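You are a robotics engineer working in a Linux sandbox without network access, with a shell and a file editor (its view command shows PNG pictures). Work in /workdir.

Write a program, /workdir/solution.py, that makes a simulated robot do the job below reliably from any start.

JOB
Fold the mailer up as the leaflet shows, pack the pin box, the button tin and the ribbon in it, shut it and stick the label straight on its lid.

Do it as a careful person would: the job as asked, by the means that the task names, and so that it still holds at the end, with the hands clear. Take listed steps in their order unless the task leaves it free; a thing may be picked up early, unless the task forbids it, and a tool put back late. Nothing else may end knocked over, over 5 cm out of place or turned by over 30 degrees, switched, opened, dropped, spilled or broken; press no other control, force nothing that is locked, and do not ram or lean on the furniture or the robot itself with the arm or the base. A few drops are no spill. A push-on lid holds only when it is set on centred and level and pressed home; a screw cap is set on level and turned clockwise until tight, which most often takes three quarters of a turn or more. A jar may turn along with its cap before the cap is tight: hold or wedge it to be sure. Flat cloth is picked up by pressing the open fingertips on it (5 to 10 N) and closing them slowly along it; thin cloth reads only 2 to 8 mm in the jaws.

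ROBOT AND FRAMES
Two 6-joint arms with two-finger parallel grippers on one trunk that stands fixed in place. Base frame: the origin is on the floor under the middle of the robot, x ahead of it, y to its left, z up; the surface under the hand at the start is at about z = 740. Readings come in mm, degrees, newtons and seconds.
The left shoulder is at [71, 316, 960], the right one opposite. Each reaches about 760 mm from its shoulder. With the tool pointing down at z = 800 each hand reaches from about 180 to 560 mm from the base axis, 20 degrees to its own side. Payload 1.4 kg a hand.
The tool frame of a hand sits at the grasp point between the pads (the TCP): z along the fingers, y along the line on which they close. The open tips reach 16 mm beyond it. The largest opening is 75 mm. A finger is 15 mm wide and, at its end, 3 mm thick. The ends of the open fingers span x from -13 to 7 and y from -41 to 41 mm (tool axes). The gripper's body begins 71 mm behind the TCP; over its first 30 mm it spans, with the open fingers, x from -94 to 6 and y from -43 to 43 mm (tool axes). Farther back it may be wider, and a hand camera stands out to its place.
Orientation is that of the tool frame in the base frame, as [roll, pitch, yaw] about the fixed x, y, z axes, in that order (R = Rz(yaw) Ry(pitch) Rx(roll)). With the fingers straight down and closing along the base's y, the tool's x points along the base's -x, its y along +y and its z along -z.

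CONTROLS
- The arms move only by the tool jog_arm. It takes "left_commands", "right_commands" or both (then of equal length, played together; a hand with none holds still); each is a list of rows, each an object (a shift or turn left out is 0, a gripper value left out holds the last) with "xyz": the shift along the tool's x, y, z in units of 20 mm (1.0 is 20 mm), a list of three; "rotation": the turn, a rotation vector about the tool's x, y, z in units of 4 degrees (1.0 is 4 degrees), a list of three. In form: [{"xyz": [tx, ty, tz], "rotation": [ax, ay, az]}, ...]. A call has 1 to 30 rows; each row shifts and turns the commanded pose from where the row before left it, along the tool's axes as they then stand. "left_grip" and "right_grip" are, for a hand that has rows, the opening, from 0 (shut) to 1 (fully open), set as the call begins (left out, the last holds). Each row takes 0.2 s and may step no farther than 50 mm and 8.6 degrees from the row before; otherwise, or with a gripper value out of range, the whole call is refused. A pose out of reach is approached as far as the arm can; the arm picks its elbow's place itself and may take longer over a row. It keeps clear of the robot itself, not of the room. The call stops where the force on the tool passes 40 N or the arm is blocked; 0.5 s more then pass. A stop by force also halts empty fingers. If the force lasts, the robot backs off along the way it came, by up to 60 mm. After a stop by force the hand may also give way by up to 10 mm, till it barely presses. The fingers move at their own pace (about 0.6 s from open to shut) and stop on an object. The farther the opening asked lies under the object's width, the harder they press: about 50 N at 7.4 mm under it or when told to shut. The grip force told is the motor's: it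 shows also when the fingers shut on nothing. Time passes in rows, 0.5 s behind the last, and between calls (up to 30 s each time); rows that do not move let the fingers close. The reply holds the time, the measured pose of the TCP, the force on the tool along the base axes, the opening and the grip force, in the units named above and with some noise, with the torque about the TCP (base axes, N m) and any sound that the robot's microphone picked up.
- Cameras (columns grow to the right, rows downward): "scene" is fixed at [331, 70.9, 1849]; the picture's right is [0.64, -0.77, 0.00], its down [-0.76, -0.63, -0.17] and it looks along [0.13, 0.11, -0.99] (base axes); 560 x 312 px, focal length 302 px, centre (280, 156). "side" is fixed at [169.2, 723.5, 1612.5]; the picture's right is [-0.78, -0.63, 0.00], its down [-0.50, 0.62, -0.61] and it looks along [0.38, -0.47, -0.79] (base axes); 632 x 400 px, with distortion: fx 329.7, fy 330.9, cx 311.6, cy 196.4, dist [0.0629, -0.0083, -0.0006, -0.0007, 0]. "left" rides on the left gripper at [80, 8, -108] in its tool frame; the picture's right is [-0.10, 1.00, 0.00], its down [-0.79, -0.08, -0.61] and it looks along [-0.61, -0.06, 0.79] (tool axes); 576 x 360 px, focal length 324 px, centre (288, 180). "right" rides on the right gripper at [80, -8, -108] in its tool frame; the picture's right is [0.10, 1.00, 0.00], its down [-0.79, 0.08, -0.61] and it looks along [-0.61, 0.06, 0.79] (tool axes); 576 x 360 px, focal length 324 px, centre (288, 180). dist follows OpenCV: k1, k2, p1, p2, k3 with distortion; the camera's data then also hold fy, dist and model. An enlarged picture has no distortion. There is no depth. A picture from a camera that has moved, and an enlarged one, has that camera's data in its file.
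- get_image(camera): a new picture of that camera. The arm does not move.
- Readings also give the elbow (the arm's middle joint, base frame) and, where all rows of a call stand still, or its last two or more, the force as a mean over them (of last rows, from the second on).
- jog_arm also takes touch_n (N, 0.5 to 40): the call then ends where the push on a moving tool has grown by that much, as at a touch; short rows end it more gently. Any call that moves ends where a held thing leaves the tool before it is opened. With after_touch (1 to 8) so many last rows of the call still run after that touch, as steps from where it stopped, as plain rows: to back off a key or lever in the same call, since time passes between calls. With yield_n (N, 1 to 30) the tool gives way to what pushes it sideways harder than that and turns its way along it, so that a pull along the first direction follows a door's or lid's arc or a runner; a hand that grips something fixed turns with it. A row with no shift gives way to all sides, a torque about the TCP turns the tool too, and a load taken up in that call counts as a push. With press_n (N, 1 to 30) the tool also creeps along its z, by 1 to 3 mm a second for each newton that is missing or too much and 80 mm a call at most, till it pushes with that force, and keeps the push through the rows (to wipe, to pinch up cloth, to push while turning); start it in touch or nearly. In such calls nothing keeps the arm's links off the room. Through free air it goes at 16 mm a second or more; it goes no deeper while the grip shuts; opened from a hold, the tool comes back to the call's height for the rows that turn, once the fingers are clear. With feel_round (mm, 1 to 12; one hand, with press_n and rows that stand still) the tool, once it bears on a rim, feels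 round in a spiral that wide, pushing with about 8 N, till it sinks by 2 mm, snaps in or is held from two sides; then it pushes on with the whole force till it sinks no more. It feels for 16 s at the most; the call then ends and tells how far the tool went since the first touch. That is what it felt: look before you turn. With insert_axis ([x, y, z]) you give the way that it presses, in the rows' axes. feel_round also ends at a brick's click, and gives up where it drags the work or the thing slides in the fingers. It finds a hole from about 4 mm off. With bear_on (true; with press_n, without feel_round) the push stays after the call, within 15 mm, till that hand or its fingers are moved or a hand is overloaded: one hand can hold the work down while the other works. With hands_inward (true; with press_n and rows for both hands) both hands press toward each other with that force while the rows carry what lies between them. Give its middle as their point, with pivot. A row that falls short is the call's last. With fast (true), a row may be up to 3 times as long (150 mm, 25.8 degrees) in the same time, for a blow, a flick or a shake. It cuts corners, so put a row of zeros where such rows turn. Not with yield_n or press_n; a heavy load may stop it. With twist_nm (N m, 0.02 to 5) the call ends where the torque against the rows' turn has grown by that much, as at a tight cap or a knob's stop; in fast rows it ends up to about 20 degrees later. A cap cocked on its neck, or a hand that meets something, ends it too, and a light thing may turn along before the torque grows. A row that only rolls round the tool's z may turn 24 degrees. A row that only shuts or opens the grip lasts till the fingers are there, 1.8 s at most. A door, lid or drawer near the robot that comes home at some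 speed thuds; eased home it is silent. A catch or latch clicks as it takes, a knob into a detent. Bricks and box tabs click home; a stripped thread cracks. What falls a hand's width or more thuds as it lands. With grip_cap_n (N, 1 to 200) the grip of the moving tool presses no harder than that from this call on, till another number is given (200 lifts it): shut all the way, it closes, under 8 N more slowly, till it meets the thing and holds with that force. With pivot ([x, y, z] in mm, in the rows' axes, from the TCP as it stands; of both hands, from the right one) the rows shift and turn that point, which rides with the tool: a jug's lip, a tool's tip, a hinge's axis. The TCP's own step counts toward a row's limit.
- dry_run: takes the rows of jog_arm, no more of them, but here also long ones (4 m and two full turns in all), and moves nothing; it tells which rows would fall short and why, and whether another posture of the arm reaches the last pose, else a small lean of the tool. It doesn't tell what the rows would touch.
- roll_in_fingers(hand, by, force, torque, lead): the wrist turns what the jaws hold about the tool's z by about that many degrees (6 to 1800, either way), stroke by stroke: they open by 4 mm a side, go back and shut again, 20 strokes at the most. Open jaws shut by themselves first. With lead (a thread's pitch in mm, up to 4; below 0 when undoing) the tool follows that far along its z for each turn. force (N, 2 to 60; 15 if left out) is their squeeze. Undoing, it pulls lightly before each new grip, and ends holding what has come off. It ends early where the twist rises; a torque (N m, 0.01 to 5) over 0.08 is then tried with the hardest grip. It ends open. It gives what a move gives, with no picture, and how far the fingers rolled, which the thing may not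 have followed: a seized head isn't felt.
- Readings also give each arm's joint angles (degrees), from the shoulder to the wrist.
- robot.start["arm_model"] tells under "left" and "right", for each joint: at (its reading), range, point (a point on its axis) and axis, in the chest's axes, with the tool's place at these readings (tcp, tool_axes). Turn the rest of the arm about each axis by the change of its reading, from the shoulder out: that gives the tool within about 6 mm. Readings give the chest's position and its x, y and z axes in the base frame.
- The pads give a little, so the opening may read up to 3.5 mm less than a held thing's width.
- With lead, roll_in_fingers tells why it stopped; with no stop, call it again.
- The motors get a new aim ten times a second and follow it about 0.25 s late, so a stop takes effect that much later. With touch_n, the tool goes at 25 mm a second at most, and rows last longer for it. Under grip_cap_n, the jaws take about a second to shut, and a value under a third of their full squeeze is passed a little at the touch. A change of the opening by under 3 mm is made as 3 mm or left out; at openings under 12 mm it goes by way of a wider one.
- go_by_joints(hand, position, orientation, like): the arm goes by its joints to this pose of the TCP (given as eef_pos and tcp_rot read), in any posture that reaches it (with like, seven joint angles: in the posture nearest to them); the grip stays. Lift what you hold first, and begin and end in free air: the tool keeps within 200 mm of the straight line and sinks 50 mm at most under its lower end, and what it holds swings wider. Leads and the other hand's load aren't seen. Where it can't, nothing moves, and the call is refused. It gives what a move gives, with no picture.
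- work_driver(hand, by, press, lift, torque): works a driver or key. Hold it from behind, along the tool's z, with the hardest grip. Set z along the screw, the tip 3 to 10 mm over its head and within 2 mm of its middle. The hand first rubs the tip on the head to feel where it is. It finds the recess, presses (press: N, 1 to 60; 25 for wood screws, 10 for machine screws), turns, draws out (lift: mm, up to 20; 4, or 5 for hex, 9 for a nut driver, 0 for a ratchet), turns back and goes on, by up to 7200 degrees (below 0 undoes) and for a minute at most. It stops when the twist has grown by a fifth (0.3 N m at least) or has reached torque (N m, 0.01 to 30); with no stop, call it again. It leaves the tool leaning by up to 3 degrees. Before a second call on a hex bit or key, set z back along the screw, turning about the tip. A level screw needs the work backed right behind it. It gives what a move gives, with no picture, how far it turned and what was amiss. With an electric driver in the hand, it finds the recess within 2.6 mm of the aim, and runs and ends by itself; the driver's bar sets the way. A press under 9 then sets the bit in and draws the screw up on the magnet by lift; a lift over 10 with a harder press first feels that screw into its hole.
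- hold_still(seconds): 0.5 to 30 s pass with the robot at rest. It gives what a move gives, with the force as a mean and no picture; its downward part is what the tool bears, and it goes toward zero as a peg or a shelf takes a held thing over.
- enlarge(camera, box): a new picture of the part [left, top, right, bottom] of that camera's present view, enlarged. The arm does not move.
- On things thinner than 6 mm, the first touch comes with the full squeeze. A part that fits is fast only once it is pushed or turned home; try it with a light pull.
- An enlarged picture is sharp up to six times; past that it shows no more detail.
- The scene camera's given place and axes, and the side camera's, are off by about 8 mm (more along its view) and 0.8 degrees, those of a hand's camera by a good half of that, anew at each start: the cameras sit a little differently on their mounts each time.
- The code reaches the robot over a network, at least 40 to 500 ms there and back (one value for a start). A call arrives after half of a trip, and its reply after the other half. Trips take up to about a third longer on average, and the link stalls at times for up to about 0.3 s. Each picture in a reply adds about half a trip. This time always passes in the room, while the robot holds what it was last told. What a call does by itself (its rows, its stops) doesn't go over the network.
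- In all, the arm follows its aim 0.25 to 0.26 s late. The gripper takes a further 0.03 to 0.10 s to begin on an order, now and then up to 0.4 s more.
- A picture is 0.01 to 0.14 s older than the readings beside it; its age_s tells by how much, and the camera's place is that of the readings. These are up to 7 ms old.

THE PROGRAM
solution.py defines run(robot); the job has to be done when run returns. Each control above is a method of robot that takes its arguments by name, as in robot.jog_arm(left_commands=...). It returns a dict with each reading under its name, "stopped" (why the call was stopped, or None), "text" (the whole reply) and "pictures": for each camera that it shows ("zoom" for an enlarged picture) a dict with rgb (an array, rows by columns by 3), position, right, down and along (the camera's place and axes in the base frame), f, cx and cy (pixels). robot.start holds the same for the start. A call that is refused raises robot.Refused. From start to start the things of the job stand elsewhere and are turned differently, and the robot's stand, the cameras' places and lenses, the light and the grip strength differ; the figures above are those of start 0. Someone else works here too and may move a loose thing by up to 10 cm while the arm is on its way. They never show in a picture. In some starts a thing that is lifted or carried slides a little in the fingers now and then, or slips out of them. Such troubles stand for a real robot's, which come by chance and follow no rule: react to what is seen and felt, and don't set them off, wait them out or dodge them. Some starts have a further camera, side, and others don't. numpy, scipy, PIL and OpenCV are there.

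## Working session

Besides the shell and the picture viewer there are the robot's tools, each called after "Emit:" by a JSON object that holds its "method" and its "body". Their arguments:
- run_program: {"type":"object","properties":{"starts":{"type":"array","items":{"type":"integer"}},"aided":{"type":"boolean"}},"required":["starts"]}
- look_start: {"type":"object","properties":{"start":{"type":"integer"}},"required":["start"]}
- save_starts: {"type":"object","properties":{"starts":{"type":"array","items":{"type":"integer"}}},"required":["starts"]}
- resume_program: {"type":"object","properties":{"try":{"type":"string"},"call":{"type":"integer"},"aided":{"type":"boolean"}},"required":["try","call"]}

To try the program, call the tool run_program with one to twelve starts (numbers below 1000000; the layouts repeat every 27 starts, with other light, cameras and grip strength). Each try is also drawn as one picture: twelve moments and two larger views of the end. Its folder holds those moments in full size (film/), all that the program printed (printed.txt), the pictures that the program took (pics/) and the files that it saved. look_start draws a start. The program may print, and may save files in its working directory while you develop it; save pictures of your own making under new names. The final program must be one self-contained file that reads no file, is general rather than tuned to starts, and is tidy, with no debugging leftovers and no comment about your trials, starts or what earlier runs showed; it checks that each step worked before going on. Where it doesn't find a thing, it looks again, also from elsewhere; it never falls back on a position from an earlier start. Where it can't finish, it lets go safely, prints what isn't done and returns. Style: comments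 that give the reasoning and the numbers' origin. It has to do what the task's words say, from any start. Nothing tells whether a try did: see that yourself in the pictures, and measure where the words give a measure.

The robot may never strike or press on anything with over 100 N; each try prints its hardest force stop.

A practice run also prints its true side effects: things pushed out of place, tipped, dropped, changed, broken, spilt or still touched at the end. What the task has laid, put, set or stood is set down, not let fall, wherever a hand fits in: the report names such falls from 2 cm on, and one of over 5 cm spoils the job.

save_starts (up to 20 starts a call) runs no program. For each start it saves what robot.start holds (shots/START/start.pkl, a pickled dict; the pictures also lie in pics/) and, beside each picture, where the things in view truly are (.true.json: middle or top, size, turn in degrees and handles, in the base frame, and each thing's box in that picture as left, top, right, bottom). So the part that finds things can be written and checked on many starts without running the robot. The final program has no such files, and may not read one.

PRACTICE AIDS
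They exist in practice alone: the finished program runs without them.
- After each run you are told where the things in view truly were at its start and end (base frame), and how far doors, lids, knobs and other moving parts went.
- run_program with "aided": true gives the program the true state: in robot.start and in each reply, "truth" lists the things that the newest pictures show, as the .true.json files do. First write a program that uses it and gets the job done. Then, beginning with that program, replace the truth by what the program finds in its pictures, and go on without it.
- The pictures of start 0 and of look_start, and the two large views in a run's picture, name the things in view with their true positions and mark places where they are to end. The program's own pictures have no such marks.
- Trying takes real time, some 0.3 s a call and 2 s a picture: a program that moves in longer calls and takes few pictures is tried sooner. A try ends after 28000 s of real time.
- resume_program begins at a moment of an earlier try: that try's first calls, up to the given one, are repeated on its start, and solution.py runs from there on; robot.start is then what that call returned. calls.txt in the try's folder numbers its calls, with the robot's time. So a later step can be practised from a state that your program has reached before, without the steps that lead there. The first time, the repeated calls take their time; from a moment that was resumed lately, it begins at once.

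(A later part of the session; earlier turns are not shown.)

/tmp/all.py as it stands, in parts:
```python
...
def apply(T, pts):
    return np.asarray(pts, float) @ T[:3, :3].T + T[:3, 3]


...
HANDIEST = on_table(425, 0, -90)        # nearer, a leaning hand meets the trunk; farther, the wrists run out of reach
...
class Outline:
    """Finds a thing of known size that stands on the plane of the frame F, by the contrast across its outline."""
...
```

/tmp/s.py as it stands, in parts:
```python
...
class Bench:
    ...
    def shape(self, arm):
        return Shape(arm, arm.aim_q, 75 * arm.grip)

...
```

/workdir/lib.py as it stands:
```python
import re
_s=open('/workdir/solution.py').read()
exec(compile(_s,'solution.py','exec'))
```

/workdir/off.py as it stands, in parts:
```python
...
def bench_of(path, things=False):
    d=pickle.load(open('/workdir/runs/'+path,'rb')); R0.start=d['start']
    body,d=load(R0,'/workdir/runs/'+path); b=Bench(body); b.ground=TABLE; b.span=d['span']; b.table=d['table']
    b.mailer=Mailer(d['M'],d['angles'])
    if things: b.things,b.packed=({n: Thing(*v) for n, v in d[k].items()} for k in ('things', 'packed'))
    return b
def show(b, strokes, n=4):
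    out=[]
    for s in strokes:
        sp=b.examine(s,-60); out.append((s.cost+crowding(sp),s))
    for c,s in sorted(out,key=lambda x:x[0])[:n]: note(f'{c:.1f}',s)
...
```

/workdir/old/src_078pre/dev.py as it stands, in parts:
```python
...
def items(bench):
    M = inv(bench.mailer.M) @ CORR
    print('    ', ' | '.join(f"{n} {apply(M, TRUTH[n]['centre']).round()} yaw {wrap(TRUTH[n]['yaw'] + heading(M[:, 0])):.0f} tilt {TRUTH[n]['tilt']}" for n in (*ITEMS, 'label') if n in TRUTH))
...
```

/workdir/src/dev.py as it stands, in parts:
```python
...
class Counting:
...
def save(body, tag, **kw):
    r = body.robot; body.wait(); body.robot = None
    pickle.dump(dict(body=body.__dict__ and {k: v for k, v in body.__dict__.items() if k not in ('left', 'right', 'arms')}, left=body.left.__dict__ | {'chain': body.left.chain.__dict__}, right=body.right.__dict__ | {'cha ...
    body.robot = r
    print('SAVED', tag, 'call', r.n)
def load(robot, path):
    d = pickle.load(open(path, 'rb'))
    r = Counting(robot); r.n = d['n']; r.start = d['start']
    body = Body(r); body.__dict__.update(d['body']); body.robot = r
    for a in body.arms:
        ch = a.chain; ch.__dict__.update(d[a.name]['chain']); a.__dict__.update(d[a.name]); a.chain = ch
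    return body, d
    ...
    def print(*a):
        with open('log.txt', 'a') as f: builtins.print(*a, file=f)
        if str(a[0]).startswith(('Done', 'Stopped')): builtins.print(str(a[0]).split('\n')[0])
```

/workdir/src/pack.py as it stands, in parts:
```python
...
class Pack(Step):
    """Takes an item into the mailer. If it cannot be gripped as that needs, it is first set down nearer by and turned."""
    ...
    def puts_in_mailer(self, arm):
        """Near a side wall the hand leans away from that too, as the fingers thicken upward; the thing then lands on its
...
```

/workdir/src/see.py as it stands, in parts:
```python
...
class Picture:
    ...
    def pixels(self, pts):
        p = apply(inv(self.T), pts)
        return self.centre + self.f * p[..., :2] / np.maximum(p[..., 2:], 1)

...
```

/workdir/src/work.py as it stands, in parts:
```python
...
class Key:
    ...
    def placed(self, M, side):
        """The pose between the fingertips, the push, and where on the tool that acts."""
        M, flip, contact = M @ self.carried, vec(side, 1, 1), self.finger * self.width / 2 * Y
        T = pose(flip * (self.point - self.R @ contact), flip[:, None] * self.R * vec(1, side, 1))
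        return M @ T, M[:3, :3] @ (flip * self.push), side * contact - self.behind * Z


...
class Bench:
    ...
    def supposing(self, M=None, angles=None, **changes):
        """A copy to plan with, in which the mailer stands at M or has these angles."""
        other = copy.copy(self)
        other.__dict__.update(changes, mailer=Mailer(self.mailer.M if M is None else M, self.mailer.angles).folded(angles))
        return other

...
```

```bash
cd /workdir && cat src/cal.py src/find.py src/dev.py off.py
```

```text
# ---------------------------------------------------------------------------------------------- getting ready

def view_postures(bench, arm, count=9):
    """Postures in which the hand's camera shows much of the blank's outline, with the joints as unlike as can be."""
    rng, found, M, space = np.random.default_rng(0), [], bench.mailer.M, bench.space(bench.mailer)
    for _ in range(5000):
        T = pose(apply(M, rng.uniform([-130, -110, 105], [130, 110, 180])), lean(*rng.uniform(0, [360, 48, 360])))
        eye, sight = apply(T, LENS), T[:3, :3] @ vec(-0.45, 0, 0.89)
        hit = apply(inv(M), eye + sight * (TABLE - eye[2]) / sight[2])
        if sight[2] < -0.6 and np.hypot(hit[0], hit[1] - 40) < 100 and eye[2] > TABLE + 215 and len(found) < 80:
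            q, left = arm.solve(T)
            if left < 0.5 and arm.room(q) > 6 and min(space.margins(Shape(arm, q, 75)).values()) > 12:
                found.append(q)
    if len(found) < count:
        raise Trouble(f'the {arm.name} hand cannot get a view of the blank')
    qs, chosen = np.array(found) / vec(15, 15, 25, 20, 20, 60), [0]
    while len(chosen) < count:
        chosen.append(np.argmax(np.linalg.norm(qs[:, None] - qs[chosen], axis=2).min(1)))
    return sorted((found[i] for i in chosen), key=lambda q: q[5])


def find_blank(bench, blank):
    """The flat blank, the table and the leaflet, as the scene camera has them."""
    for camera in bench.viewpoints():
        if camera == 'scene':
            pic = bench.body.look(camera)
            M, share = blank.find(pic)
            if share > 0.65:
                bench.table, foot = table_and_leaflet(pic, M)
                bench.widen(*[y for y in range(-900, 900, 10) if bench.on_top(450, y)])
                if foot is not None:
                    bench.things['leaflet'] = Thing(foot @ pose(10 * Y, turn(X, -25)), (520, 10, 330), 16)
                return M
    raise Trouble('the flat mailer is nowhere to be seen')


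def calibrate(bench):
    """The readings are degrees off, the scene camera by centimetres. The flat blank is a known target for both."""
    body, blank = bench.body, Blank()
    bench.mailer = Mailer(find_blank(bench, blank))
    for _ in range(3):
        bench.rest(*body.arms)
        bench.mailer, views = Mailer(find_blank(bench, blank)), {arm: [] for arm in body.arms}
        for arm in body.arms:
            for q in view_postures(bench, arm):
                bench.travel(arm, q, 75)
                body.wait()
                views[arm].append(body.look(arm.name))
            bench.rest(arm)
        unmoved = np.dot(gap(bench.mailer.M, find_blank(bench, blank)), (1, 3)) < 8
        M, errors, misfit = adjust(blank, views, bench.mailer.M)
        print('calibrated', unmoved, M[:2, 3].round(1), round(heading(M[:, 0]), 1), round(misfit, 2)) #dev
        if unmoved and misfit < 2.5:
            break
    else:
        raise Trouble('the views of the flat mailer do not agree')
    for arm, e in zip(views, errors):
        arm.offset, arm.mount, arm.base = arm.corrected(e)
    pic = body.close_up('scene', bench.mailer.points(PANELS))
    bench.mailer, pic.doubts = Mailer(M), vec(8, 8, 16, 1, 1, 1)
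    _, _, (body.overhead,) = RIM.fit(bench.mailer, np.full(len(PANELS) + 3, 1e-3), [pic])
    calibrated(bench, pic, _) #dev
    find_blank(bench, blank)


def find_label(bench, likely=None):
    """The label's pose, with y toward the end that is still on the feeder: the free one faces the worker."""
    T = bench.find('label', likely)
    T = T @ pose(0 * Z, turn(Z, 180 * (T[0, 1] < 0)))
    bench.things['feeder'] = Thing(T @ pose(vec(0, 31, -SIZES['feeder'][2])), SIZES['feeder'])
    bench.widen(*bench.things['feeder'].T[1, 3] + (-150, 150))
    return T


def find_items(bench, **likely):
    """Each item, on the table or in the mailer."""
    for name in ITEMS:
        bench.note_item(name, bench.find(name, likely.get(name, bench.where(name))))


def find_board(bench):
    """It lies under the row of items."""
    a, b = max(itertools.combinations([bench.things[name].T[:3, 3] for name in ITEMS], 2), key=lambda pair: np.linalg.norm(pair[0] - pair[1]))
    outline = Outline('board', bench.body.look('scene'), on_table(*(a + b)[:2] / 2, heading(b - a) + 90))
    x, score = outline.refine(np.zeros(3), 50, 30)
    inspected(bench, 'board', 'scene', outline, x, score) #dev
    bench.things['board'] = Thing(outline.placed(x * (score > 0.3)), SIZES['board'], 4)


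def get_ready(bench):
    calibrate(bench)
    find_label(bench)
    find_items(bench)
    find_board(bench)
    for name in ITEMS:
        bench.note_item(name, bench.standing(name, bench.where(name)))
    bench.ground = TABLE


# ---------------------------------------------------------------------------------------------- seeing the other things

ITEMS = {'pin box': (56, 36, 16), 'button tin': (45, 45, 16), 'ribbon': (48, 48, 16)}
SIZES = {**ITEMS, 'label': (55, 80, 0), 'board': (100, 230, 8), 'feeder': (120, 142, 75)}
# What each thing has more of than its surroundings, from the logarithms of red, green and blue: these keep their
# differences in light and shadow. The clipping leaves out the wood's own yellow and the card's blue.
MARKS = {'pin box': lambda r, g, b: np.maximum((r + g) / 2 - b, 0.5),
         'button tin': lambda r, g, b: np.maximum(b - g, 0.05),
         'ribbon': lambda r, g, b: np.minimum(r, b),
         'label': lambda r, g, b: np.minimum(r, b),
         'board': lambda r, g, b: b - r}
CLEARLY = 0.42          # in a close-up, this share of its outline stands out if the thing is there


class Outline:
    """Finds a thing of known size that stands on the plane of the frame F, by the contrast across its outline."""

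    def __init__(self, name, pic, F):
        self.pic, self.F, self.size, self.mark = pic, F, vec(*SIZES[name]), MARKS[name](*pic.logs)
        self.round = self.size[0] == self.size[1]
        self.wall = self.size[2] * (name in ('pin box', 'button tin'))      # these two have their colour on their sides too
        if self.round:
            self.out = np.array([way(deg) for deg in range(0, 360, 9)])
            self.points = self.out * self.size / 2
        else:
            self.out = np.repeat([X, Y, -X, -Y], 10, axis=0)
            self.points = (self.out + cross(self.out, Z) * np.tile(np.linspace(-0.85, 0.85, 10), 4)[:, None]) * self.size / 2

    def shown(self, pts):
        px = self.pic.pixels(apply(self.F, pts)) - 0.5
        return ndimage.map_coordinates(self.mark, [px[..., 1], px[..., 0]], order=1, mode='nearest')

    def scores(self, poses, step):
        """For each x, y, yaw: the share of the outline that stands out over this step (mm)."""
        c, s = (f(poses[:, 2])[:, None, None] for f in (cos, sin))
        pts, out = (c * a - s * cross(a, Z) for a in (self.points, self.out))
        pts = pts + poses[:, None] * vec(1, 1, 0) + self.size[2] * Z
        pts -= self.wall * Z * (((apply(inv(self.F), self.pic.T[:3, 3]) - pts) * out).sum(2, keepdims=True) > 0)
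        contrast = self.shown(pts - step * out) - self.shown(pts + step * out)
        return (contrast / (np.abs(contrast) + 0.15)).mean(1)

    def refine(self, x, reach, sway=90):
        """The best x, y, yaw within reach (mm) and sway (degrees) of x, and its score."""
        for step in (5, 2.5, 1.2, 0.5):
            turned = np.degrees(2 * step / self.size.max())
            grid = [by * np.arange(-np.ceil(far / by), np.ceil(far / by) + 1) for far, by in ((reach, step), (reach, step), (sway * (not self.round), turned))]
            poses = x + np.array(list(itertools.product(*grid)))
            x, reach, sway = poses[self.scores(poses, max(step, 1.5)).argmax()], 1.5 * step, 1.5 * turned
        return x, self.scores(x[None], 3)[0]

    def candidates(self, *reach, count=3):
        """Likely poses within reach (along x and y) of the frame's origin, the best first."""
        poses = np.array(list(itertools.product(*[np.arange(-far, far + 1, 7.0) for far in reach], [0])))
        scores = np.max([self.scores(poses + yaw * Z, 9) for yaw in ([0] if self.round else (0, 45, 90, 135))], axis=0)
        found = []
        for _ in range(3 * count):
            best = poses[scores.argmax()]
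            scores[np.linalg.norm(poses - best, axis=1) < 40] = -9
            found.append(self.refine(best, 10))
        return [x for x, score in sorted(found, key=lambda pair: -pair[1])[:count] if score > CLEARLY / 3]

    def placed(self, x):
        return self.F @ pose(x * vec(1, 1, 0), turn(Z, x[2]))


def largest(mask):
    _, parts, stats, _ = cv2.connectedComponentsWithStats(np.uint8(mask))
    return np.uint8(parts == 1 + np.argmax(np.r_[stats[1:, 4], 0]))


def table_and_leaflet(pic, M):
    """The corners of the table as far as it shows, and the foot of the leaflet, which leans back behind the blank."""
    r, g, b = pic.logs
    card, k = largest(pic.tealness()[0] > 0.2), np.ones((3, 3), np.uint8)
    beside = (cv2.dilate(card, k, iterations=8) > cv2.dilate(card, k, iterations=2)) & (r - b > 0.3)
    warm, bright = np.median((r - b)[beside]), np.median(g[beside])
    wood = cv2.morphologyEx(np.uint8((r - b > warm - 0.2) & (g > bright - 0.3)), cv2.MORPH_OPEN, k)
    flat = pic.on_level(np.dstack(np.meshgrid(*map(np.arange, pic.size))) + 0.5, TABLE)
    table = cv2.convexHull(np.float32(flat[largest(wood | cv2.dilate(card, k, iterations=2)) > 0][:, :2]))
    paper = (r - b < warm - 0.17) & (r > g - 0.06) & (g > bright - 0.25) & (flat[..., 0] > M[0, 3] + 100) & (np.abs(flat[..., 1] - M[1, 3]) < 600)
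    sheet = flat[largest(cv2.morphologyEx(np.uint8(paper), cv2.MORPH_OPEN, k)) > 0]
    if len(sheet) < 500:
        return table, None
    corners = cv2.approxPolyDP(cv2.convexHull(np.float32(sheet[:, :2])), 9, True)[:, 0]
    feet = [on_table(*(a + c) / 2, heading(c - a)) for a, c in zip(corners, np.roll(corners, -1, 0)) if a[1] - c[1] > 200]
    return table, min(feet, key=lambda T: T[0, 3], default=None)

import pickle, os, sys
DIGITS = 0; WANT = ['F', 'B']
np.set_printoptions(suppress=True, precision=1, linewidth=200)
class Counting:
    def __init__(self, robot): self.r, self.n, self.start, self.Refused = robot, 0, robot.start, robot.Refused
    def __getattr__(self, k):
        f = getattr(self.r, k)
        def g(**kw):
            self.n += 1
            self.last = f(**kw)
            for t in self.last.get('truth', []): TRUTH[t['name']] = t
            if k in ('jog_arm', 'hold_still', 'go_by_joints'):
                for l in self.last['text'].splitlines():
                    if not (l.startswith(('time', 'chest', 'stops so')) or 'joints allow' in l or any(l.split(':')[0].endswith(e) for e in ('eef_pos', 'tcp_rot', 'force', 'moment', 'width', 'angles', 'elbow'))): print(f'   ({self.n})', l[:250])
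            return self.last
        return g
def save(body, tag, **kw):
    r = body.robot; body.wait(); body.robot = None
    pickle.dump(dict(body=body.__dict__ and {k: v for k, v in body.__dict__.items() if k not in ('left', 'right', 'arms')}, left=body.left.__dict__ | {'chain': body.left.chain.__dict__}, right=body.right.__dict__ | {'chain': body.right.chain.__dict__}, n=r.n, start=r.start, **kw), open(f'{tag}.pkl', 'wb'))
    body.robot = r
    print('SAVED', tag, 'call', r.n)
def load(robot, path):
    d = pickle.load(open(path, 'rb'))
    r = Counting(robot); r.n = d['n']; r.start = d['start']
    body = Body(r); body.__dict__.update(d['body']); body.robot = r
    for a in body.arms:
        ch = a.chain; ch.__dict__.update(d[a.name]['chain']); a.__dict__.update(d[a.name]); a.chain = ch
    return body, d
SHORT = {'floor': 'tip', 'front wall': 'F', 'back wall': 'B', 'lid': 'LID', 'tuck flap': 'T', 'right front ear': 'rfe', 'left front ear': 'lfe', 'right back ear': 'rbe', 'left back ear': 'lbe', 'right outer wall': 'RO', 'left outer wall': 'LO', 'right wall top': 'RT', 'left wall top': 'LT', 'right inner wall': 'RI', 'left inner wall': 'LI', 'right lid wing': 'rw', 'left lid wing': 'lw'}
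def true_M(seen):
    a = seen['mailer']; ang = {k: seen['mailer ' + k]['now'] for k in PANELS if 'mailer ' + k in seen}
    def known(k): return k == 'floor' or (k in ang and known(PANELS[k].parent))
    ks = [k for k in ang if known(PANELS[k].parent)]; m = Mailer(np.eye(4), ang)
    def res(x):
        M = on_table(*x); out = [x - vec(*a['centre'][:2], a['yaw'])]
        for k in ks:
            F = M @ m.frames[PANELS[k].parent]; e = apply(inv(F), seen['mailer ' + k]['pivot']) - PANELS[k].hinge
            out.append([e @ PANELS[k].out] + ([e @ PANELS[k].axis] if 'ear' not in k and 'wing' not in k else []))
        return np.concatenate(out)
    return on_table(*least_squares(res, vec(*a['centre'][:2], a['yaw']), loss='soft_l1').x)
def why(s, **kw):
    for k, v in kw.items(): s.why[k] = min(v, s.why.get(k, 99))
def note(what, *strokes):
    for s in strokes: print('  *', what, s.arm.name, s.side, str(getattr(s, 'info', {k: np.round(v).astype(int).tolist() for k, v in s.how.items()})).replace('\n', '').replace('.', '').replace('  ', '').replace("'", ''), ' '.join(f'{k}:{v:.0f}' for k, v in s.why.items() if v < 10))
import time; T0 = time.time(); TRUTH = {}; CORR = np.eye(4); PEEK = True; STOP = None; RESUME = None
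def announce(step): print(f'== {step.what} #{step.made} call {step.bench.body.robot.n} real {time.time() - T0:.0f} cpu {time.process_time():.0f}')
def angles_text(seen): return ' '.join(f"{v}={seen['mailer ' + k]['now']:.0f}" for k, v in SHORT.items() if 'mailer ' + k in seen and abs(seen['mailer ' + k]['now']) >= 1.5)
def peek(bench, tag, stroke=None, finger=0, at=(0, 30, 50), size=150):
    body, M = bench.body, bench.mailer.M; r = body.robot; s = ''
    if stroke: tag += f' tip {bench.fingertip(stroke, finger)} w {stroke.arm.width} f {M[:3, :3].T @ stroke.arm.felt * vec(stroke.side, 1, 1)}'
    if PEEK:
        cam = 'side' if 'side' in r.start['pictures'] else 'scene'
        pic = Picture(r.start['pictures'][cam]); p = apply(M, at)
        c = pic.pixels(p); s = size * pic.f / np.linalg.norm(p - pic.T[:3, 3]); k = pic.size[0] / pic.size[1]
        rep = r.enlarge(camera=cam, box=[int(v) for v in np.clip([c[0] - s * k, c[1] - s, c[0] + s * k, c[1] + s], 0, np.tile(pic.size, 2))])
        seen = {t['name']: t for t in rep.get('truth', [])}; s = angles_text(seen)
        if 'mailer' in seen:
            m = seen['mailer']; e = inv(M) @ CORR @ true_M(seen); s += f" | M {e[0, 3]:.1f} {e[1, 3]:.1f} {heading(e[:, 0]):.1f}" + (f" tilt {m['tilt']}" if m['tilt'] else '')
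    print(f'  [{r.n}] {tag}: {s}', body.heard[-40:])
def lpeek(bench, stroke, tag): peek(bench, tag, stroke, size=80)
def true_things(th, C=np.eye(4)):
    at = lambda n, z=0: C @ shifted(on_table(*th[n]['centre'][:2], th[n]['yaw']), z * Z)
    out = {n: Thing(at(n, 8), ITEMS[n], 3) for n in ITEMS}
    a, b = (vec(*th[n]['centre']) for n in ('button tin', 'ribbon'))
    out['board'] = Thing(C @ on_table(*(a + b)[:2] / 2, heading(b - a) + 90), (100, 230, 8), 4)
    out['feeder'] = Thing(at('label') @ pose(31 * Y), SIZES['feeder'])
    return out
def things_of(i, C=np.eye(4)):
    import json, glob
    return true_things({t['name']: t for t in json.load(open(glob.glob(f'/workdir/shots/{i}/pics/*scene.true.json')[0]))['things']}, C)
def true_mailer(guess):
    return Mailer(CORR @ true_M(TRUTH), {**guess.angles, 'floor': TRUTH['mailer']['tilt'] or 0, **{k: TRUTH['mailer ' + k]['now'] for k in SHORT if 'mailer ' + k in TRUTH}})
def compare(m, t):
    e = inv(t.M) @ m.M
    return f"err {e[0, 3]:.1f} {e[1, 3]:.1f} {heading(e[:, 0]):.1f} | " + ' '.join(f'{v}={m.angles[k]:.0f}' + (f'({t.angles[k]:.0f})' if abs(m.angles[k] - t.angles[k]) > 2.5 else '') for k, v in SHORT.items() if max(abs(m.angles[k]), abs(t.angles[k])) > 3)
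def slim(p): return {k: v for k, v in p.__dict__.items() if k not in ('edges', 'evidence', 'logs')}
def surveyed(bench, guesses, loose, pics, share):
    t = true_mailer(bench.mailer) if 'mailer' in TRUTH else bench.mailer; n = bench.body.robot.n
    pickle.dump(dict(guess=(guesses[0].M, guesses[0].angles), others=[g.angles for g in guesses[1:]], true=(t.M, t.angles), found=(bench.mailer.M, bench.mailer.angles), loose=loose, pics=[slim(p) for p in pics]), open(f'v{n:04d}.pkl', 'wb'))
    text = compare(bench.mailer, t)
    print(f'  <{n}> {share:.2f} at {bench.mailer.M[:2, 3].round()} {heading(bench.mailer.M[:, 0]):.0f}', text if len(pics) > 2 else text.split('|')[0])
    for k in [k for k in TRUTH if k.startswith('mailer ')]: del TRUTH[k]
def inspected(bench, name, camera, outline, x, score):
    T, t, e = outline.placed(x), TRUTH.get('parts board' if name == 'board' else name), ''
    if t: e = f"err {(T[:3, 3] - apply(CORR, t['centre']))[:2]} {wrap(heading(T[:, 0]) - t['yaw'] - heading(CORR[:, 0]), 180) * (not outline.round):.1f}"
    pickle.dump(dict(name=name, F=outline.F, x=x, pic=slim(outline.pic), true=t and apply(CORR, t['centre'])), open(f'i{bench.body.robot.n:04d}.pkl', 'wb'))
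    print(f'  ({bench.body.robot.n}) {name} {camera} {score:.2f} at {T[:3, 3].round()} by {x}', e)
def calibrated(bench, pic, m):
    global CORR
    if 'mailer' in TRUTH: CORR = bench.mailer.M @ inv(true_M(TRUTH))
    print('scene', round(RIM.agreement(bench.mailer, [bench.body.overhead], [pic], 2) / len(pic.edges[0]), 2), (inv(pic.T) @ bench.body.overhead)[:3, 3], 'corr', apply(CORR, bench.mailer.M[:3, 3]) - bench.mailer.M[:3, 3], round(heading(CORR[:, 0]), 2))
def checkpoint(bench, steps):
    k = len(leaflet(bench)[:STOP]) - len(steps); f = lambda d: {n: (t.T, t.size, t.berth) for n, t in d.items()}
    save(bench.body, f'k{k:02d}', k=k, M=bench.mailer.M, angles=bench.mailer.angles, things=f(bench.things), packed=f(bench.packed), table=bench.table, span=bench.span, corr=CORR)
def begin_dev(bench, robot):
    global CORR, get_ready
    if not RESUME: return bench, 0
    body, d = load(robot.r, '/workdir/runs/' + RESUME); bench = Bench(body); bench.ground = TABLE
    bench.mailer, bench.table, CORR = Mailer(d['M'], d['angles']), d['table'], d['corr']
    bench.things, bench.packed = ({n: Thing(*v) for n, v in d[k].items()} for k in ('things', 'packed'))
    bench.span = d['span']
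    get_ready = lambda bench: None
    return bench, d['k']
def to_log():
    import builtins
    global print
    def print(*a):
        with open('log.txt', 'a') as f: builtins.print(*a, file=f)
        if str(a[0]).startswith(('Done', 'Stopped')): builtins.print(str(a[0]).split('\n')[0])
import os; os.environ['OMP_NUM_THREADS']='1'
from lib import *
import sys
class R0: Refused=Exception
def bench_of(path, things=False):
    d=pickle.load(open('/workdir/runs/'+path,'rb')); R0.start=d['start']
    body,d=load(R0,'/workdir/runs/'+path); b=Bench(body); b.ground=TABLE; b.span=d['span']; b.table=d['table']
    b.mailer=Mailer(d['M'],d['angles'])
    if things: b.things,b.packed=({n: Thing(*v) for n, v in d[k].items()} for k in ('things', 'packed'))
    return b
def show(b, strokes, n=4):
    out=[]
    for s in strokes:
        sp=b.examine(s,-60); out.append((s.cost+crowding(sp),s))
    for c,s in sorted(out,key=lambda x:x[0])[:n]: note(f'{c:.1f}',s)
def spy(step, b, n=3):
    def pp(self, strokes, helpers):
        show(self,strokes,n); show(self,helpers(self.body.other(strokes[0].arm)),n); return NO_PLAN
    old=Bench.plan_pair; Bench.plan_pair=pp
    try: step.plan(b)
    finally: Bench.plan_pair=old
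    p=step.plan(b); print('PAIR',round(p[0],1)); note('',*p[1:])
```

```bash
cd /workdir && for s in 100 103 109; do echo == $s; X='[rl][fb]e|[RL][OTI]' W=170 ./lf 084_start$s "pack the pin" "Stopped" | tail -32; done; ls runs/084_start100 | head -30 | tr '\n' ' '
```

```text
== 100
 (849) ribbon left 0.74 at [580 394 748] by [-0 1 0 ] err [0 0] 0.0
 [874] down [-2 21 25] tip [-3 20 26] w 47 f [0 0 -2]: F=90 B=89 | M -1 -0 0.1
 <880> 0.48 at [401 45] -91 | F=90 B=89
 (881) pin box scene 0.39 at [394 -3 743] by [0 0 0] err [-0 -0] -1.4
 (883) pin box scene 0.39 at [393 -4 743] by [-2 2 -1 ] err [-1 -0] -0.2
 (884) pin box scene 0.23 at [200 -138 740] by [-1 -5 -7] err [-194 -134] 8.6
 (885) pin box scene 0.21 at [278 -372 740] by [3 -1 0 ] err [-116 -368] -83.0
 (888) pin box scene 0.00 at [395 -2 743] by [1 2 49] err [0 1] 48.1
 (890) pin box scene 0.23 at [200 -140 740] by [-2 -14 -7] err [-194 -136] 6.6
 (891) pin box scene 0.14 at [269 -275 740] by [7 2 -0] err [-125 -271] -81.7
 (892) pin box scene 0.14 at [193 -63 740] by [-24 9 -93] err [-201 -59] 6.0
 (893) pin box left 0.44 at [394 -5 743] by [1 -1 0] err [-0 -2] -1.4
 (895) button tin scene 0.16 at [417 48 743] by [-1 -4 0 ] err [1 -0] 0.0
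 (899) button tin scene 0.15 at [418 48 743] by [-0 -5 0 ] err [2 -0] 0.0
 (901) button tin left 0.22 at [418 45 743] by [-4 -5 0 ] err [2 -3] 0.0
 (903) button tin left 0.25 at [418 47 743] by [-5 2 0 ] err [2 -1] -0.0
 (904) button tin right 0.15 at [424 62 743] by [13 -11 0 ] err [8 13] 0.0
 (906) button tin right 0.14 at [424 62 743] by [2 2 0 ] err [9 13] -0.0
 (908) button tin scene 0.17 at [416 48 743] by [-0 -3 0 ] err [1 -0] 0.0
 (910) button tin left 0.00 at [441 19 743] by [-29 -29 0 ] err [25 -29] 0.0
 (912) button tin right 0.13 at [425 62 743] by [13 -11 0 ] err [9 13] 0.0
 (914) button tin right 0.16 at [424 62 743] by [1 2 0 ] err [8 13] -0.0
 (916) button tin scene 0.16 at [417 48 743] by [-1 -4 0 ] err [1 -0] 0.0
 (918) button tin left 0.00 at [441 19 743] by [-29 -29 0 ] err [25 -29] 0.0
 (920) button tin right 0.15 at [424 62 743] by [13 -11 0 ] err [8 13] 0.0
 (922) button tin right 0.13 at [425 62 743] by [2 3 0 ] err [9 13] -0.0
 (925) button tin scene 0.16 at [417 48 743] by [-1 -4 0 ] err [1 -0] 0.0
 (927) button tin left 0.23 at [415 47 743] by [-2 -2 0 ] err [-0 -2] 0.0
 (929) button tin left 0.23 at [415 47 743] by [-5 3 0 ] err [-0 -2 ] -0.0
 (930) button tin right 0.14 at [426 61 743] by [11 -13 0 ] err [10 11] 0.0
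 (932) button tin right 0.14 at [419 50 743] by [-6 -9 0 ] err [3 1] -0.0
Stopped: the button tin is nowhere to be seen.
== 103
 (916) pin box scene 0.17 at [249 -89 740] by [-3 -1 0 ] err [-183 -195] 81.4
 (917) pin box scene 0.27 at [202 -389 740] by [-4 17 16] err [-230 -494] 85.2
 (918) pin box left 0.00 at [399 82 743] by [-29 -29 -121] err [-33 -23] 57.5
 (920) pin box left 0.22 at [490 606 740] by [2 -1 1] err [58 499] -7.7
 (921) pin box left 0.20 at [217 399 740] by [-12 -9 -84] err [-215 292] 60.4
 (922) pin box left 0.28 at [209 371 740] by [0 -3 2] err [-223 264] -35.5
 (923) pin box right 0.14 at [443 94 743] by [13 -12 -85] err [11 -12] -86.6
 (925) pin box right 0.21 at [252 -14 740] by [0 -2 -1] err [-180 -120 ] -8.7
 (926) pin box right 0.18 at [275 -15 740] by [0 -14 3] err [-157 -121] -7.7
 (927) pin box right 0.20 at [266 -96 740] by [10 3 88] err [-166 -202] 81.8
 (930) pin box scene 0.02 at [445 114 743] by [12 8 90] err [12 8] 89.5
 (932) pin box scene 0.22 at [203 -283 740] by [12 10 89] err [-229 -388] 82.6
 (933) pin box scene 0.14 at [210 -254 740] by [-23 -3 1] err [-222 -359] 82.6
 (934) pin box scene 0.23 at [234 -148 740] by [14 -0 4] err [-198 -254] 84.6
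 (935) pin box left 0.00 at [432 125 743] by [-1 17 -50] err [0 19] -51.2
 (937) pin box left 0.25 at [522 596 740] by [2 -2 1] err [90 490 ] -6.8
 (938) pin box left 0.28 at [321 201 740] by [2 -0 -11] err [-110 94] -1.5
 (939) pin box left 0.17 at [180 276 740] by [3 6 -8 ] err [-251 170 ] -70.9
 (940) pin box right 0.00 at [399 82 743] by [-29 -29 -121] err [-33 -23] 57.5
 (944) pin box scene 0.02 at [445 114 743] by [12 8 90] err [12 8] 89.5
 (946) pin box scene 0.31 at [191 -289 740] by [2 1 -2] err [-241 -395 ] -9.1
 (947) pin box scene 0.29 at [232 -146 740] by [0 1 -11] err [-200 -251] 70.5
 (948) pin box scene 0.22 at [232 -338 740] by [-3 -15 4] err [-199 -444] 80.7
 (949) pin box left 0.41 at [431 106 743] by [0 -2 -1] err [-0 -0] -2.1
 (951) pin box left 0.40 at [430 105 743] by [-5 2 1] err [-1 -0] -0.5
 (952) pin box left 0.32 at [465 103 743] by [-1 6 8] err [32 -3] 2.2
 (953) pin box left 0.20 at [271 242 740] by [4 -4 28] err [-161 135] 17.1
 (954) pin box right 0.00 at [435 88 743] by [6 -19 -25] err [2 -18] -26.7
 (956) pin box right 0.19 at [243 -200 740] by [10 -3 59] err [-188 -306] 86.3
 (957) pin box right 0.21 at [267 -54 740] by [-0 -1 0] err [-165 -160] -7.0
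 (958) pin box right 0.16 at [286 -25 740] by [-3 -0 1 ] err [-146 -131 ] 84.4
Stopped: the pin box is nowhere to be seen.
== 109
 (958) pin box left 0.00 at [386 133 743] by [5 -16 -10] err [-2 13] -10.4
 (960) pin box left 0.19 at [403 584 740] by [-2 -3 0 ] err [14 464] -86.9
 (961) pin box left 0.12 at [309 576 740] by [2 -1 -2] err [-79 456] 2.4
 (962) pin box left 0.12 at [405 673 740] by [-3 -2 -39] err [16 553] 51.1
 (963) pin box right 0.00 at [421 144 743] by [-29 -29 -121] err [32 24] 58.9
 (965) pin box right 0.35 at [160 -401 740] by [-0 1 -2] err [-227 -520 ] -25.0
 (966) pin box right 0.23 at [192 -458 740] by [0 0 1] err [-196 -577] -88.2
 (969) pin box scene 0.00 at [389 120 743] by [1 -3 0 ] err [0 1] 0.3
 (971) pin box scene 0.14 at [181 -409 740] by [-4 -1 7] err [-207 -527] 71.4
 (972) pin box scene 0.22 at [167 -254 740] by [14 12 89] err [-221 -373] -7.5
 (973) pin box scene 0.21 at [192 -375 740] by [-1 -12 29] err [-196 -494] -86.7
 (974) pin box left 0.44 at [390 117 743] by [0 -0 1 ] err [1 -2 ] 1.3
 (975) button tin scene 0.05 at [414 169 743] by [1 0 0 ] err [1 0] 0.0
 (979) button tin scene 0.05 at [414 169 743] by [1 0 0 ] err [1 0] 0.0
 (981) button tin left 0.36 at [416 165 743] by [-3 -0 0 ] err [3 -3] 0.0
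 (983) button tin left 0.35 at [416 164 743] by [-5 0 0 ] err [3 -3] 0.0
 (984) button tin right 0.36 at [412 168 743] by [0 1 0 ] err [-0 -0] 0.0
 (986) button tin right 0.36 at [412 168 743] by [-4 -4 0 ] err [-0 -0] 0.0
 (989) button tin scene 0.02 at [414 169 743] by [1 0 0 ] err [1 0] 0.0
 (991) button tin left 0.00 at [450 147 743] by [-29 -29 0 ] err [38 -21] 0.0
 (993) button tin right 0.00 at [450 147 743] by [-29 -29 0 ] err [38 -21] 0.0
 (997) button tin scene 0.03 at [414 169 743] by [1 0 0 ] err [1 0] 0.0
 (999) button tin left 0.32 at [424 162 743] by [-8 -7 0 ] err [11 -6] 0.0
 (1001) button tin left 0.34 at [424 162 743] by [0 0 0 ] err [11 -6] 0.0
 (1002) button tin left 0.12 at [429 132 743] by [3 1 0 ] err [16 -35] 0.0
 (1003) button tin left 0.16 at [457 64 740] by [6 -19 0 ] err [45 -104] 0.0
 (1004) button tin right 0.00 at [450 147 743] by [-29 -29 0 ] err [38 -21] 0.0
 (1008) button tin scene 0.04 at [414 168 743] by [0 0 0 ] err [1 -0] 0.0
 (1010) button tin left 0.36 at [415 166 743] by [-1 -0 0 ] err [2 -1] 0.0
 (1012) button tin left 0.35 at [415 166 743] by [-5 2 0 ] err [2 -1] 0.0
 (1013) button tin right 0.00 at [450 147 743] by [-29 -29 0 ] err [38 -21] 0.0
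Stopped: the button tin is nowhere to be seen.
calls.txt film film.png i0067.pkl i0069.pkl i0071.pkl i0073.pkl i0074.pkl i0754.pkl i0755.pkl i0756.pkl i0760.pkl i0793.pkl i0795.pkl i0796.pkl i0805.pkl i0835.pkl i0837.pkl i0838.pkl i0840.pkl i0849.pkl i0881.pkl i0883.pkl i0884.pkl i0885.pkl i0888.pkl i0890.pkl i0891.pkl i0892.pkl i0893.pkl 
```

```bash
cd /workdir && cat > ti.py <<'E'
import sys,pickle
from lib import *
from PIL import Image
ims=[]
for a in sys.argv[1:]:
    r,n=a.split('/'); d=pickle.load(open(f'runs/{r}/i{int(n):04d}.pkl','rb'))
    p=Picture.__new__(Picture); p.__dict__.update(d['pic'])
    im=np.ascontiguousarray(np.uint8(p.rgb))
    o=Outline(d['name'],p,d['F']); T=o.placed(d['x'])
    for x,y in p.pixels(apply(T,o.points+o.size[2]*Z))[::2]: cv2.circle(im,(int(x),int(y)),1,(255,0,0),-1)
    h,w=im.shape[:2]; im=im[:,(w-h)//2:(w+h)//2]; im=cv2.resize(im,(260,260))
    cv2.putText(im,a[9:]+' '+d['name'],(2,12),0,0.4,(255,255,0)); ims.append(im)
while len(ims)%4: ims.append(0*ims[0])
Image.fromarray(np.vstack([np.hstack(ims[i:i+4]) for i in range(0,len(ims),4)])).save('m1.png')
E
grep -a -E "pin box|tin |ribbon" runs/084_start103/log.txt | grep -a -v "^ *(9[1-9]" | cut -c1-130 | tail -24; grep -a -E "pin box|tin |ribbon|\* " runs/084_start100/log.txt | tail -60 | head -32 | cut -c1-150; grep -n "logs" -A4 src/see.py | head -20
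```

```text
  (847) pin box scene 0.28 at [ 191. -289.  740.] by [ 2.9  1.2 -1. ] err [-241.  -397.5] -7.6
  (848) pin box scene 0.25 at [ 236. -138.  740.] by [9.4 0.  1.4] err [-195.9 -245.7] 80.8
  (849) pin box scene 0.21 at [ 234. -331.  740.] by [  3.7 -15.    7.4] err [-197.5 -439.1] 83.0
  (850) pin box left 0.42 at [430. 108. 743.] by [-8.   1.8 -2.3] err [-1.4  0.1] -2.1
  (851) button tin scene 0.60 at [624. 332. 748.] by [0. 0. 0.] err [1.4 0.4] -0.0
  (852) ribbon scene 0.85 at [744. 231. 748.] by [0. 0. 0.] err [ 0.8 -1. ] -0.0
== pack the button tin #0 call 853 real 2002 cpu 222
  (862) button tin left 0.53 at [626. 327. 748.] by [ 2.5 -4.5  0. ] err [ 3.9 -4.1] -0.0
  (890) pin box scene 0.01 at [445. 114. 743.] by [12.5  8.  91.1] err [12.7  8.2] 89.9
  (892) pin box scene 0.27 at [ 202. -283.  740.] by [12.5 10.2 88.2] err [-229.6 -388.8] 82.0
  (893) pin box scene 0.24 at [ 233. -150.  740.] by [-6.6  0.   2.5] err [-199.4 -256.2] 82.8
  (894) pin box scene 0.25 at [ 202. -388.  740.] by [ 3.   5.5 -3.5] err [-230.4 -494.5] 83.4
  (897) pin box scene 0.02 at [445. 114. 743.] by [12.5  8.  90.7] err [12.7  8.2] 89.5
  (899) pin box scene 0.30 at [ 236. -138.  740.] by [  1.4   8.4 -45.2] err [-196.4 -243.8] 83.1
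  (900) pin box scene 0.28 at [ 237. -139.  740.] by [ 12.6 -22.7  94.7] err [-195.3 -244.6] 85.5
  (901) pin box scene 0.26 at [ 201. -388.  740.] by [-4.5 18.  13.3] err [-230.5 -494.4] 82.2
  (902) pin box left 0.38 at [432. 105. 743.] by [ 1.3 -2.5  2.5] err [ 0.3 -0.8] 1.3
  (904) pin box left 0.34 at [469.  98. 743.] by [ 2.4 -0.4  4.1] err [36.9 -8.1] 2.2
  (905) pin box left 0.26 at [200. -17. 740.] by [ -1.3  -6.7 -16.6] err [-232.4 -123.2] -7.9
  (906) pin box left 0.27 at [374. 405. 740.] by [0.  1.8 0.4] err [-57.6 299.1] -12.6
  (907) pin box right 0.19 at [443.  93. 743.] by [ 13.7 -13.7  95.8] err [ 11.2 -13.5] -85.3
  (909) pin box right 0.17 at [250. -23. 740.] by [  0.3 -11.2 -88.2] err [-182.4 -129. ] 83.5
Stopped: the pin box is nowhere to be seen.
Not done: pack the button tin, pack the ribbon, fold the right lid wing, fold the left lid wing, fold the tuck flap, shut the lid,
  * 4.3 left -1 {toward: 0, tilt: 55, roll: -90} things:5 card:2
  * 4.3 right 1 {u: 45, tilt: 42} 
  * 5.8 right 1 {toward: -15, tilt: 55, roll: -90} things:7 card:4
  * 5.8 left -1 {u: 55, tilt: 34} card:9
  * 5.7 right 1 {pitch: 42, v: 15} reach:5 card:2 touched:5
  * 5.7 left -1 {u: 55, tilt: 42} card:4
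  * 4.9 left -1 {pitch: 42, v: 15} reach:6 card:2 touched:5
  * 4.9 right 1 {u: 45, tilt: 42} card:8
== pack the pin box #0 call 752 real 2216 cpu 240
  (754) pin box scene 0.81 at [529. 335. 748.] by [ 0.  -0.5  1. ] err [ 0.5 -0.6] -0.3
  (755) button tin scene 0.66 at [477. 278. 748.] by [0. 0. 0.] err [ 0.7 -0.1] 0.0
  (756) ribbon scene 0.85 at [581. 393. 748.] by [0. 0. 0.] err [ 1.  -1.1] 0.0
  * 2.6 left 1 {place: [50, -1], tilt: 0, roll: 0} card:3
  * 0.0 left 1 {turned: 180, tilt: 34} 
  (760) pin box left 0.80 at [528. 336. 748.] by [-1.2  0.   0. ] err [-0.4  0.2] -0.3
  (793) pin box scene 0.47 at [389.   0. 743.] by [-5.6  3.2 -1.4] err [-0.7 -0.5] -0.6
  (795) button tin scene 0.66 at [477. 278. 748.] by [0. 0. 0.] err [ 0.7 -0.1] 0.0
  (796) ribbon scene 0.85 at [581. 393. 748.] by [0. 0. 0.] err [ 1.  -1.1] 0.0
== pack the button tin #0 call 797 real 2290 cpu 244
  * 3.5 left 1 {place: [0, 19], tilt: 0, roll: 0} things:1 card:5
  * 0.0 left 1 {turned: 90, tilt: 43} 
  (805) button tin left 0.69 at [476. 275. 748.] by [-1.3 -2.5  0. ] err [-0.6 -2.6] 0.0
  (835) pin box scene 0.40 at [393.  -3. 743.] by [-0.4 -0.6  1. ] err [-1.3 -0.1] 0.4
  (837) pin box scene 0.45 at [393.  -4. 743.] by [-2.9  2.5 -2.5] err [-1.3 -0.7] -1.6
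  (838) button tin scene 0.61 at [413.  49. 743.] by [2. 3. 0.] err [ 1.1 -0.5] 0.0
  (840) ribbon scene 0.85 at [581. 393. 748.] by [0. 0. 0.] err [ 1.  -1.1] 0.0
== pack the ribbon #0 call 841 real 2359 cpu 249
  * 21.1 left 1 {place: [-3, 19], tilt: 0, roll: 0} things:5 card:6
  * 0.0 left 1 {turned: 120, tilt: 33} 
  (849) ribbon left 0.74 at [580. 394. 748.] by [-0.8  1.2  0. ] err [0.2 0.1] 0.0
  (881) pin box scene 0.39 at [394.  -3. 743.] by [0.6 0.6 0.2] err [-0.7 -0.1] -1.4
  (883) pin box scene 0.39 at [393.  -4. 743.] by [-2.9  2.4 -1. ] err [-1.4 -0.3] -0.2
29:    def logs(self):
30-        return np.log(cv2.GaussianBlur(self.rgb.astype(np.float32), (0, 0), 0.7) + 12).transpose(2, 0, 1)
31-
32-    def tealness(self):
33-        """Over 0.2 on the card, under -0.1 on the wood, in light and in shadow."""
```

```bash
cd /workdir && python3 ti.py 084_start100/{793,835,837,881,895,901,904} 084_start103/{930,949} 084_start109/{975,981,984}
```

```text
(no output)
```

View /workdir/m1.png

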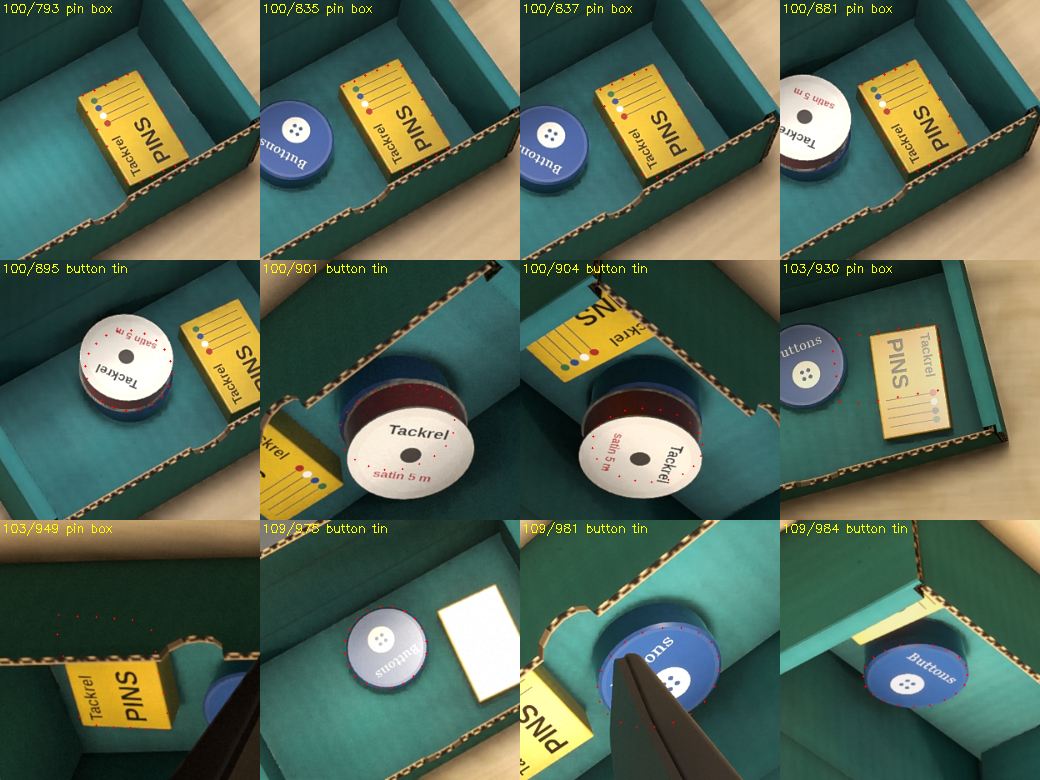

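```bash
cd /workdir && cat > t1.py <<'E'
from off import *
b=bench_of('084_start100/k15.pkl',True)
print({n:t.T[:3,3] for n,t in b.packed.items()})
st=Pack(b,'ribbon')
for arm in b.body.arms:
    ss=[s for s in st.puts_in_mailer(arm) if s.how['place'][0]<-30]
    show(b,ss,4)
    ss=[s for s in st.puts_in_mailer(arm) if s.how['place'][0]<-30]
    show(b.supposing(HANDIEST,things={}),ss,3)
print(b.mailer.angles)
E
python3 t1.py; cat src/plan.py
```

```text
{'pin box': array([48.6, -7.2,  3. ]), 'button tin': array([-5. , 11.1,  3. ])}
  * 26.3 left 1 {place: [-45, -8], tilt: 0, roll: 3} things:-8 card:2
  * 26.6 left 1 {place: [-45, -8], tilt: 0, roll: 0} things:-9 card:2
  * 26.6 left 1 {place: [-45, -8], tilt: 3, roll: 3} things:-8 card:-2
  * 26.7 left 1 {place: [-45, -8], tilt: 3, roll: 0} things:-9 card:-2
  * 26.3 left 1 {place: [-45, -8], tilt: 0, roll: 3} things:-8 card:2
  * 26.6 left 1 {place: [-45, -8], tilt: 3, roll: 3} things:-8 card:-2
  * 26.6 left 1 {place: [-45, -8], tilt: 0, roll: 0} things:-9 card:2
  * 26.3 right 1 {place: [-45, -8], tilt: 0, roll: 3} things:-8 card:2
  * 26.7 right 1 {place: [-45, -8], tilt: 0, roll: 0} things:-9 card:2
  * 26.7 right 1 {place: [-45, -8], tilt: 3, roll: 3} things:-8 card:-2
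  * 26.8 right 1 {place: [-45, -8], tilt: 3, roll: 0} things:-9 card:-2
  * 26.3 right 1 {place: [-45, -8], tilt: 0, roll: 3} things:-8 card:2
  * 26.6 right 1 {place: [-45, -8], tilt: 0, roll: 0} things:-9 card:2
  * 26.7 right 1 {place: [-45, -8], tilt: 3, roll: 3} things:-8 card:-2
{'floor': np.float64(-0.2409140471150023), 'front wall': np.float64(90.03237969937517), 'back wall': np.float64(88.9155581425043), 'lid': np.float64(0.6658173961093828), 'tuck flap': np.float64(0.17572865859784223), 'right front ear': np.float64(90.01133186393422), 'right back ear': np.float64(89.9527161327591), 'right lid wing': np.float64(0.11580979419114044), 'right outer wall': np.float64(90.67571895082237), 'right wall top': np.float64(79.73517288078907), 'right inner wall': np.float64(99.69774892175316), 'left front ear': np.float64(90.09278490825788), 'left back ear': np.float64(90.02857039456548), 'left lid wing': np.float64(0.26034674914093797), 'left outer wall': np.float64(90.10508952818465), 'left wall top': np.float64(80.08084671907515), 'left inner wall': np.float64(100.07782115211374)}


# ---------------------------------------------------------------------------------------------- keeping clear

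class Thing:
    """A block, or a round thing, that stands at the pose T of its foot. The arms keep berth mm away from it."""

    def __init__(self, T, size, berth=10):
        self.T, self.size, self.berth = T, vec(*size), berth
        half = np.maximum(self.size / 2 + berth - 10, 1)
        grid = np.array(list(itertools.product(*[np.linspace(-1, 1, min(int(h / 7) + 2, 15)) for h in half])))
        grid = grid[np.abs(grid).max(1) == 1]
        if size[0] == size[1]:
            grid[:, :2] /= np.maximum(1, np.linalg.norm(grid[:, :2], axis=1, keepdims=True))
        self.points = apply(T, grid * half + self.size / 2 * Z)


class Space:
    """What one arm has to keep clear of: things {name: points}, the mailer and the other arm.

    Its fingers, but nothing else of it, may meet what is named in touch."""

    def __init__(self, things, mailer, ground, span, touch, other):
        self.ground, self.span, self.other = ground, span, other
        self.things = np.vstack([np.empty((0, 3))] + [pts for name, pts in things.items() if name not in touch])
        # Card that lies flat counts as table.
        self.card, self.touched = (pts[pts[:, 2] > TABLE + 5] for pts in map(mailer.points, (set(PANELS) - set(touch), set(PANELS) & set(touch))))
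        self.touched = np.vstack([self.touched] + [pts for name, pts in things.items() if name in touch])

    def margins(self, shape):
        """Room to spare in mm, beyond what the errors of each kind of obstacle call for."""
        pts, radii = shape.points()
        behind = (shape.T[:3, 3] - pts) @ shape.T[:3, 2]
        out = {'trunk': shape.from_trunk() - 3, 'table': (pts[:, 2] - radii - self.ground + np.interp(behind, [0, 70], [12, -3])).min(),
               'walls': (np.minimum(pts[:, 1] - self.span[0], self.span[1] - pts[:, 1]) - radii).min() + 40}
        if self.other:
            out['arm'] = shape.from_arm(self.other) - 8
        if len(self.things):
            out['things'] = min(shape.from_fingers(self.things).min(), shape.from_rest(self.things).min()) - 10
        if len(self.card):
            out['card'] = min(shape.from_fingers(self.card).min() - 1, shape.from_rest(self.card).min() - 4)
        if len(self.touched):
            out['touched'] = shape.from_rest(self.touched).min() - 2
        return out

    def route(self, arm, goal, *widths):
        """Motor angles from the arm's aim to the goal: two random trees are grown till they meet, then cut short."""
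        start, rng = arm.aim_q, np.random.default_rng(0)

        def spare_at(q):
            return min(self.margins(Shape(arm, q, widths[int(sweep(q - start) > sweep(q - goal))])).values())

        ends = [(q, min(spare_at(q), WIDE_BERTH) - 2) for q in (start, goal)]

        def free(a, b):
            n = int(sweep(b - a) / 12) + 1
            for i in rng.permutation(n):
                q = a + (b - a) * (i + 1) / n
                if spare_at(q) < min([WIDE_BERTH] + [spare + 0.08 * sweep(q - end) for end, spare in ends]):
                    return False
            return True

        trees, way = ([[start]], [[goal]]), [start, goal] if free(start, goal) else None
        for attempt in range(1500):
            if way:
                break
            mine, theirs = trees[attempt % 2], trees[1 - attempt % 2]
            # Less of the second and third joints lifts the hand, and above the work there is mostly room.
            wish = start + (goal - start) * rng.uniform() + rng.normal(vec(0, -12, -8, 0, 0, 0), vec(20, 15, 20, 25, 25, 30))
            wish = np.clip(wish, arm.chain.lo + 4, arm.chain.hi - 4)
            branch = min(mine, key=lambda b: sweep(wish - b[-1]))
            q = branch[-1] + (wish - branch[-1]) * min(1, rng.uniform(30, 160) / sweep(wish - branch[-1]))
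            if free(branch[-1], q):
                mine.append(branch + [q])
                link = min(theirs, key=lambda b: sweep(q - b[-1]))
                if free(q, link[-1]):
                    way = (mine[-1] + link[::-1])[::-1 if attempt % 2 else 1]
        if not way:
            raise Trouble(f'the {arm.name} arm finds no clear way')
        rows, i = [], 0
        while i < len(way) - 1:
            j = next(j for j in range(len(way) - 1, i, -1) if j == i + 1 or free(way[i], way[j]))
            n = int(max(sweep(way[j] - way[i]) / 36, np.abs(way[j] - way[i])[[0, 3, 4, 5]].sum() / 9)) + 1
            rows += list(np.linspace(way[i], way[j], n + 1)[1:])
            i = j
        return rows


WIDE_BERTH = 20


def sweep(dq):
    """About how far the hand moves, in mm, when the joints turn by dq."""
    return np.linalg.norm(dq * vec(7, 7, 6, 4.5, 3.3, 2.2))
```

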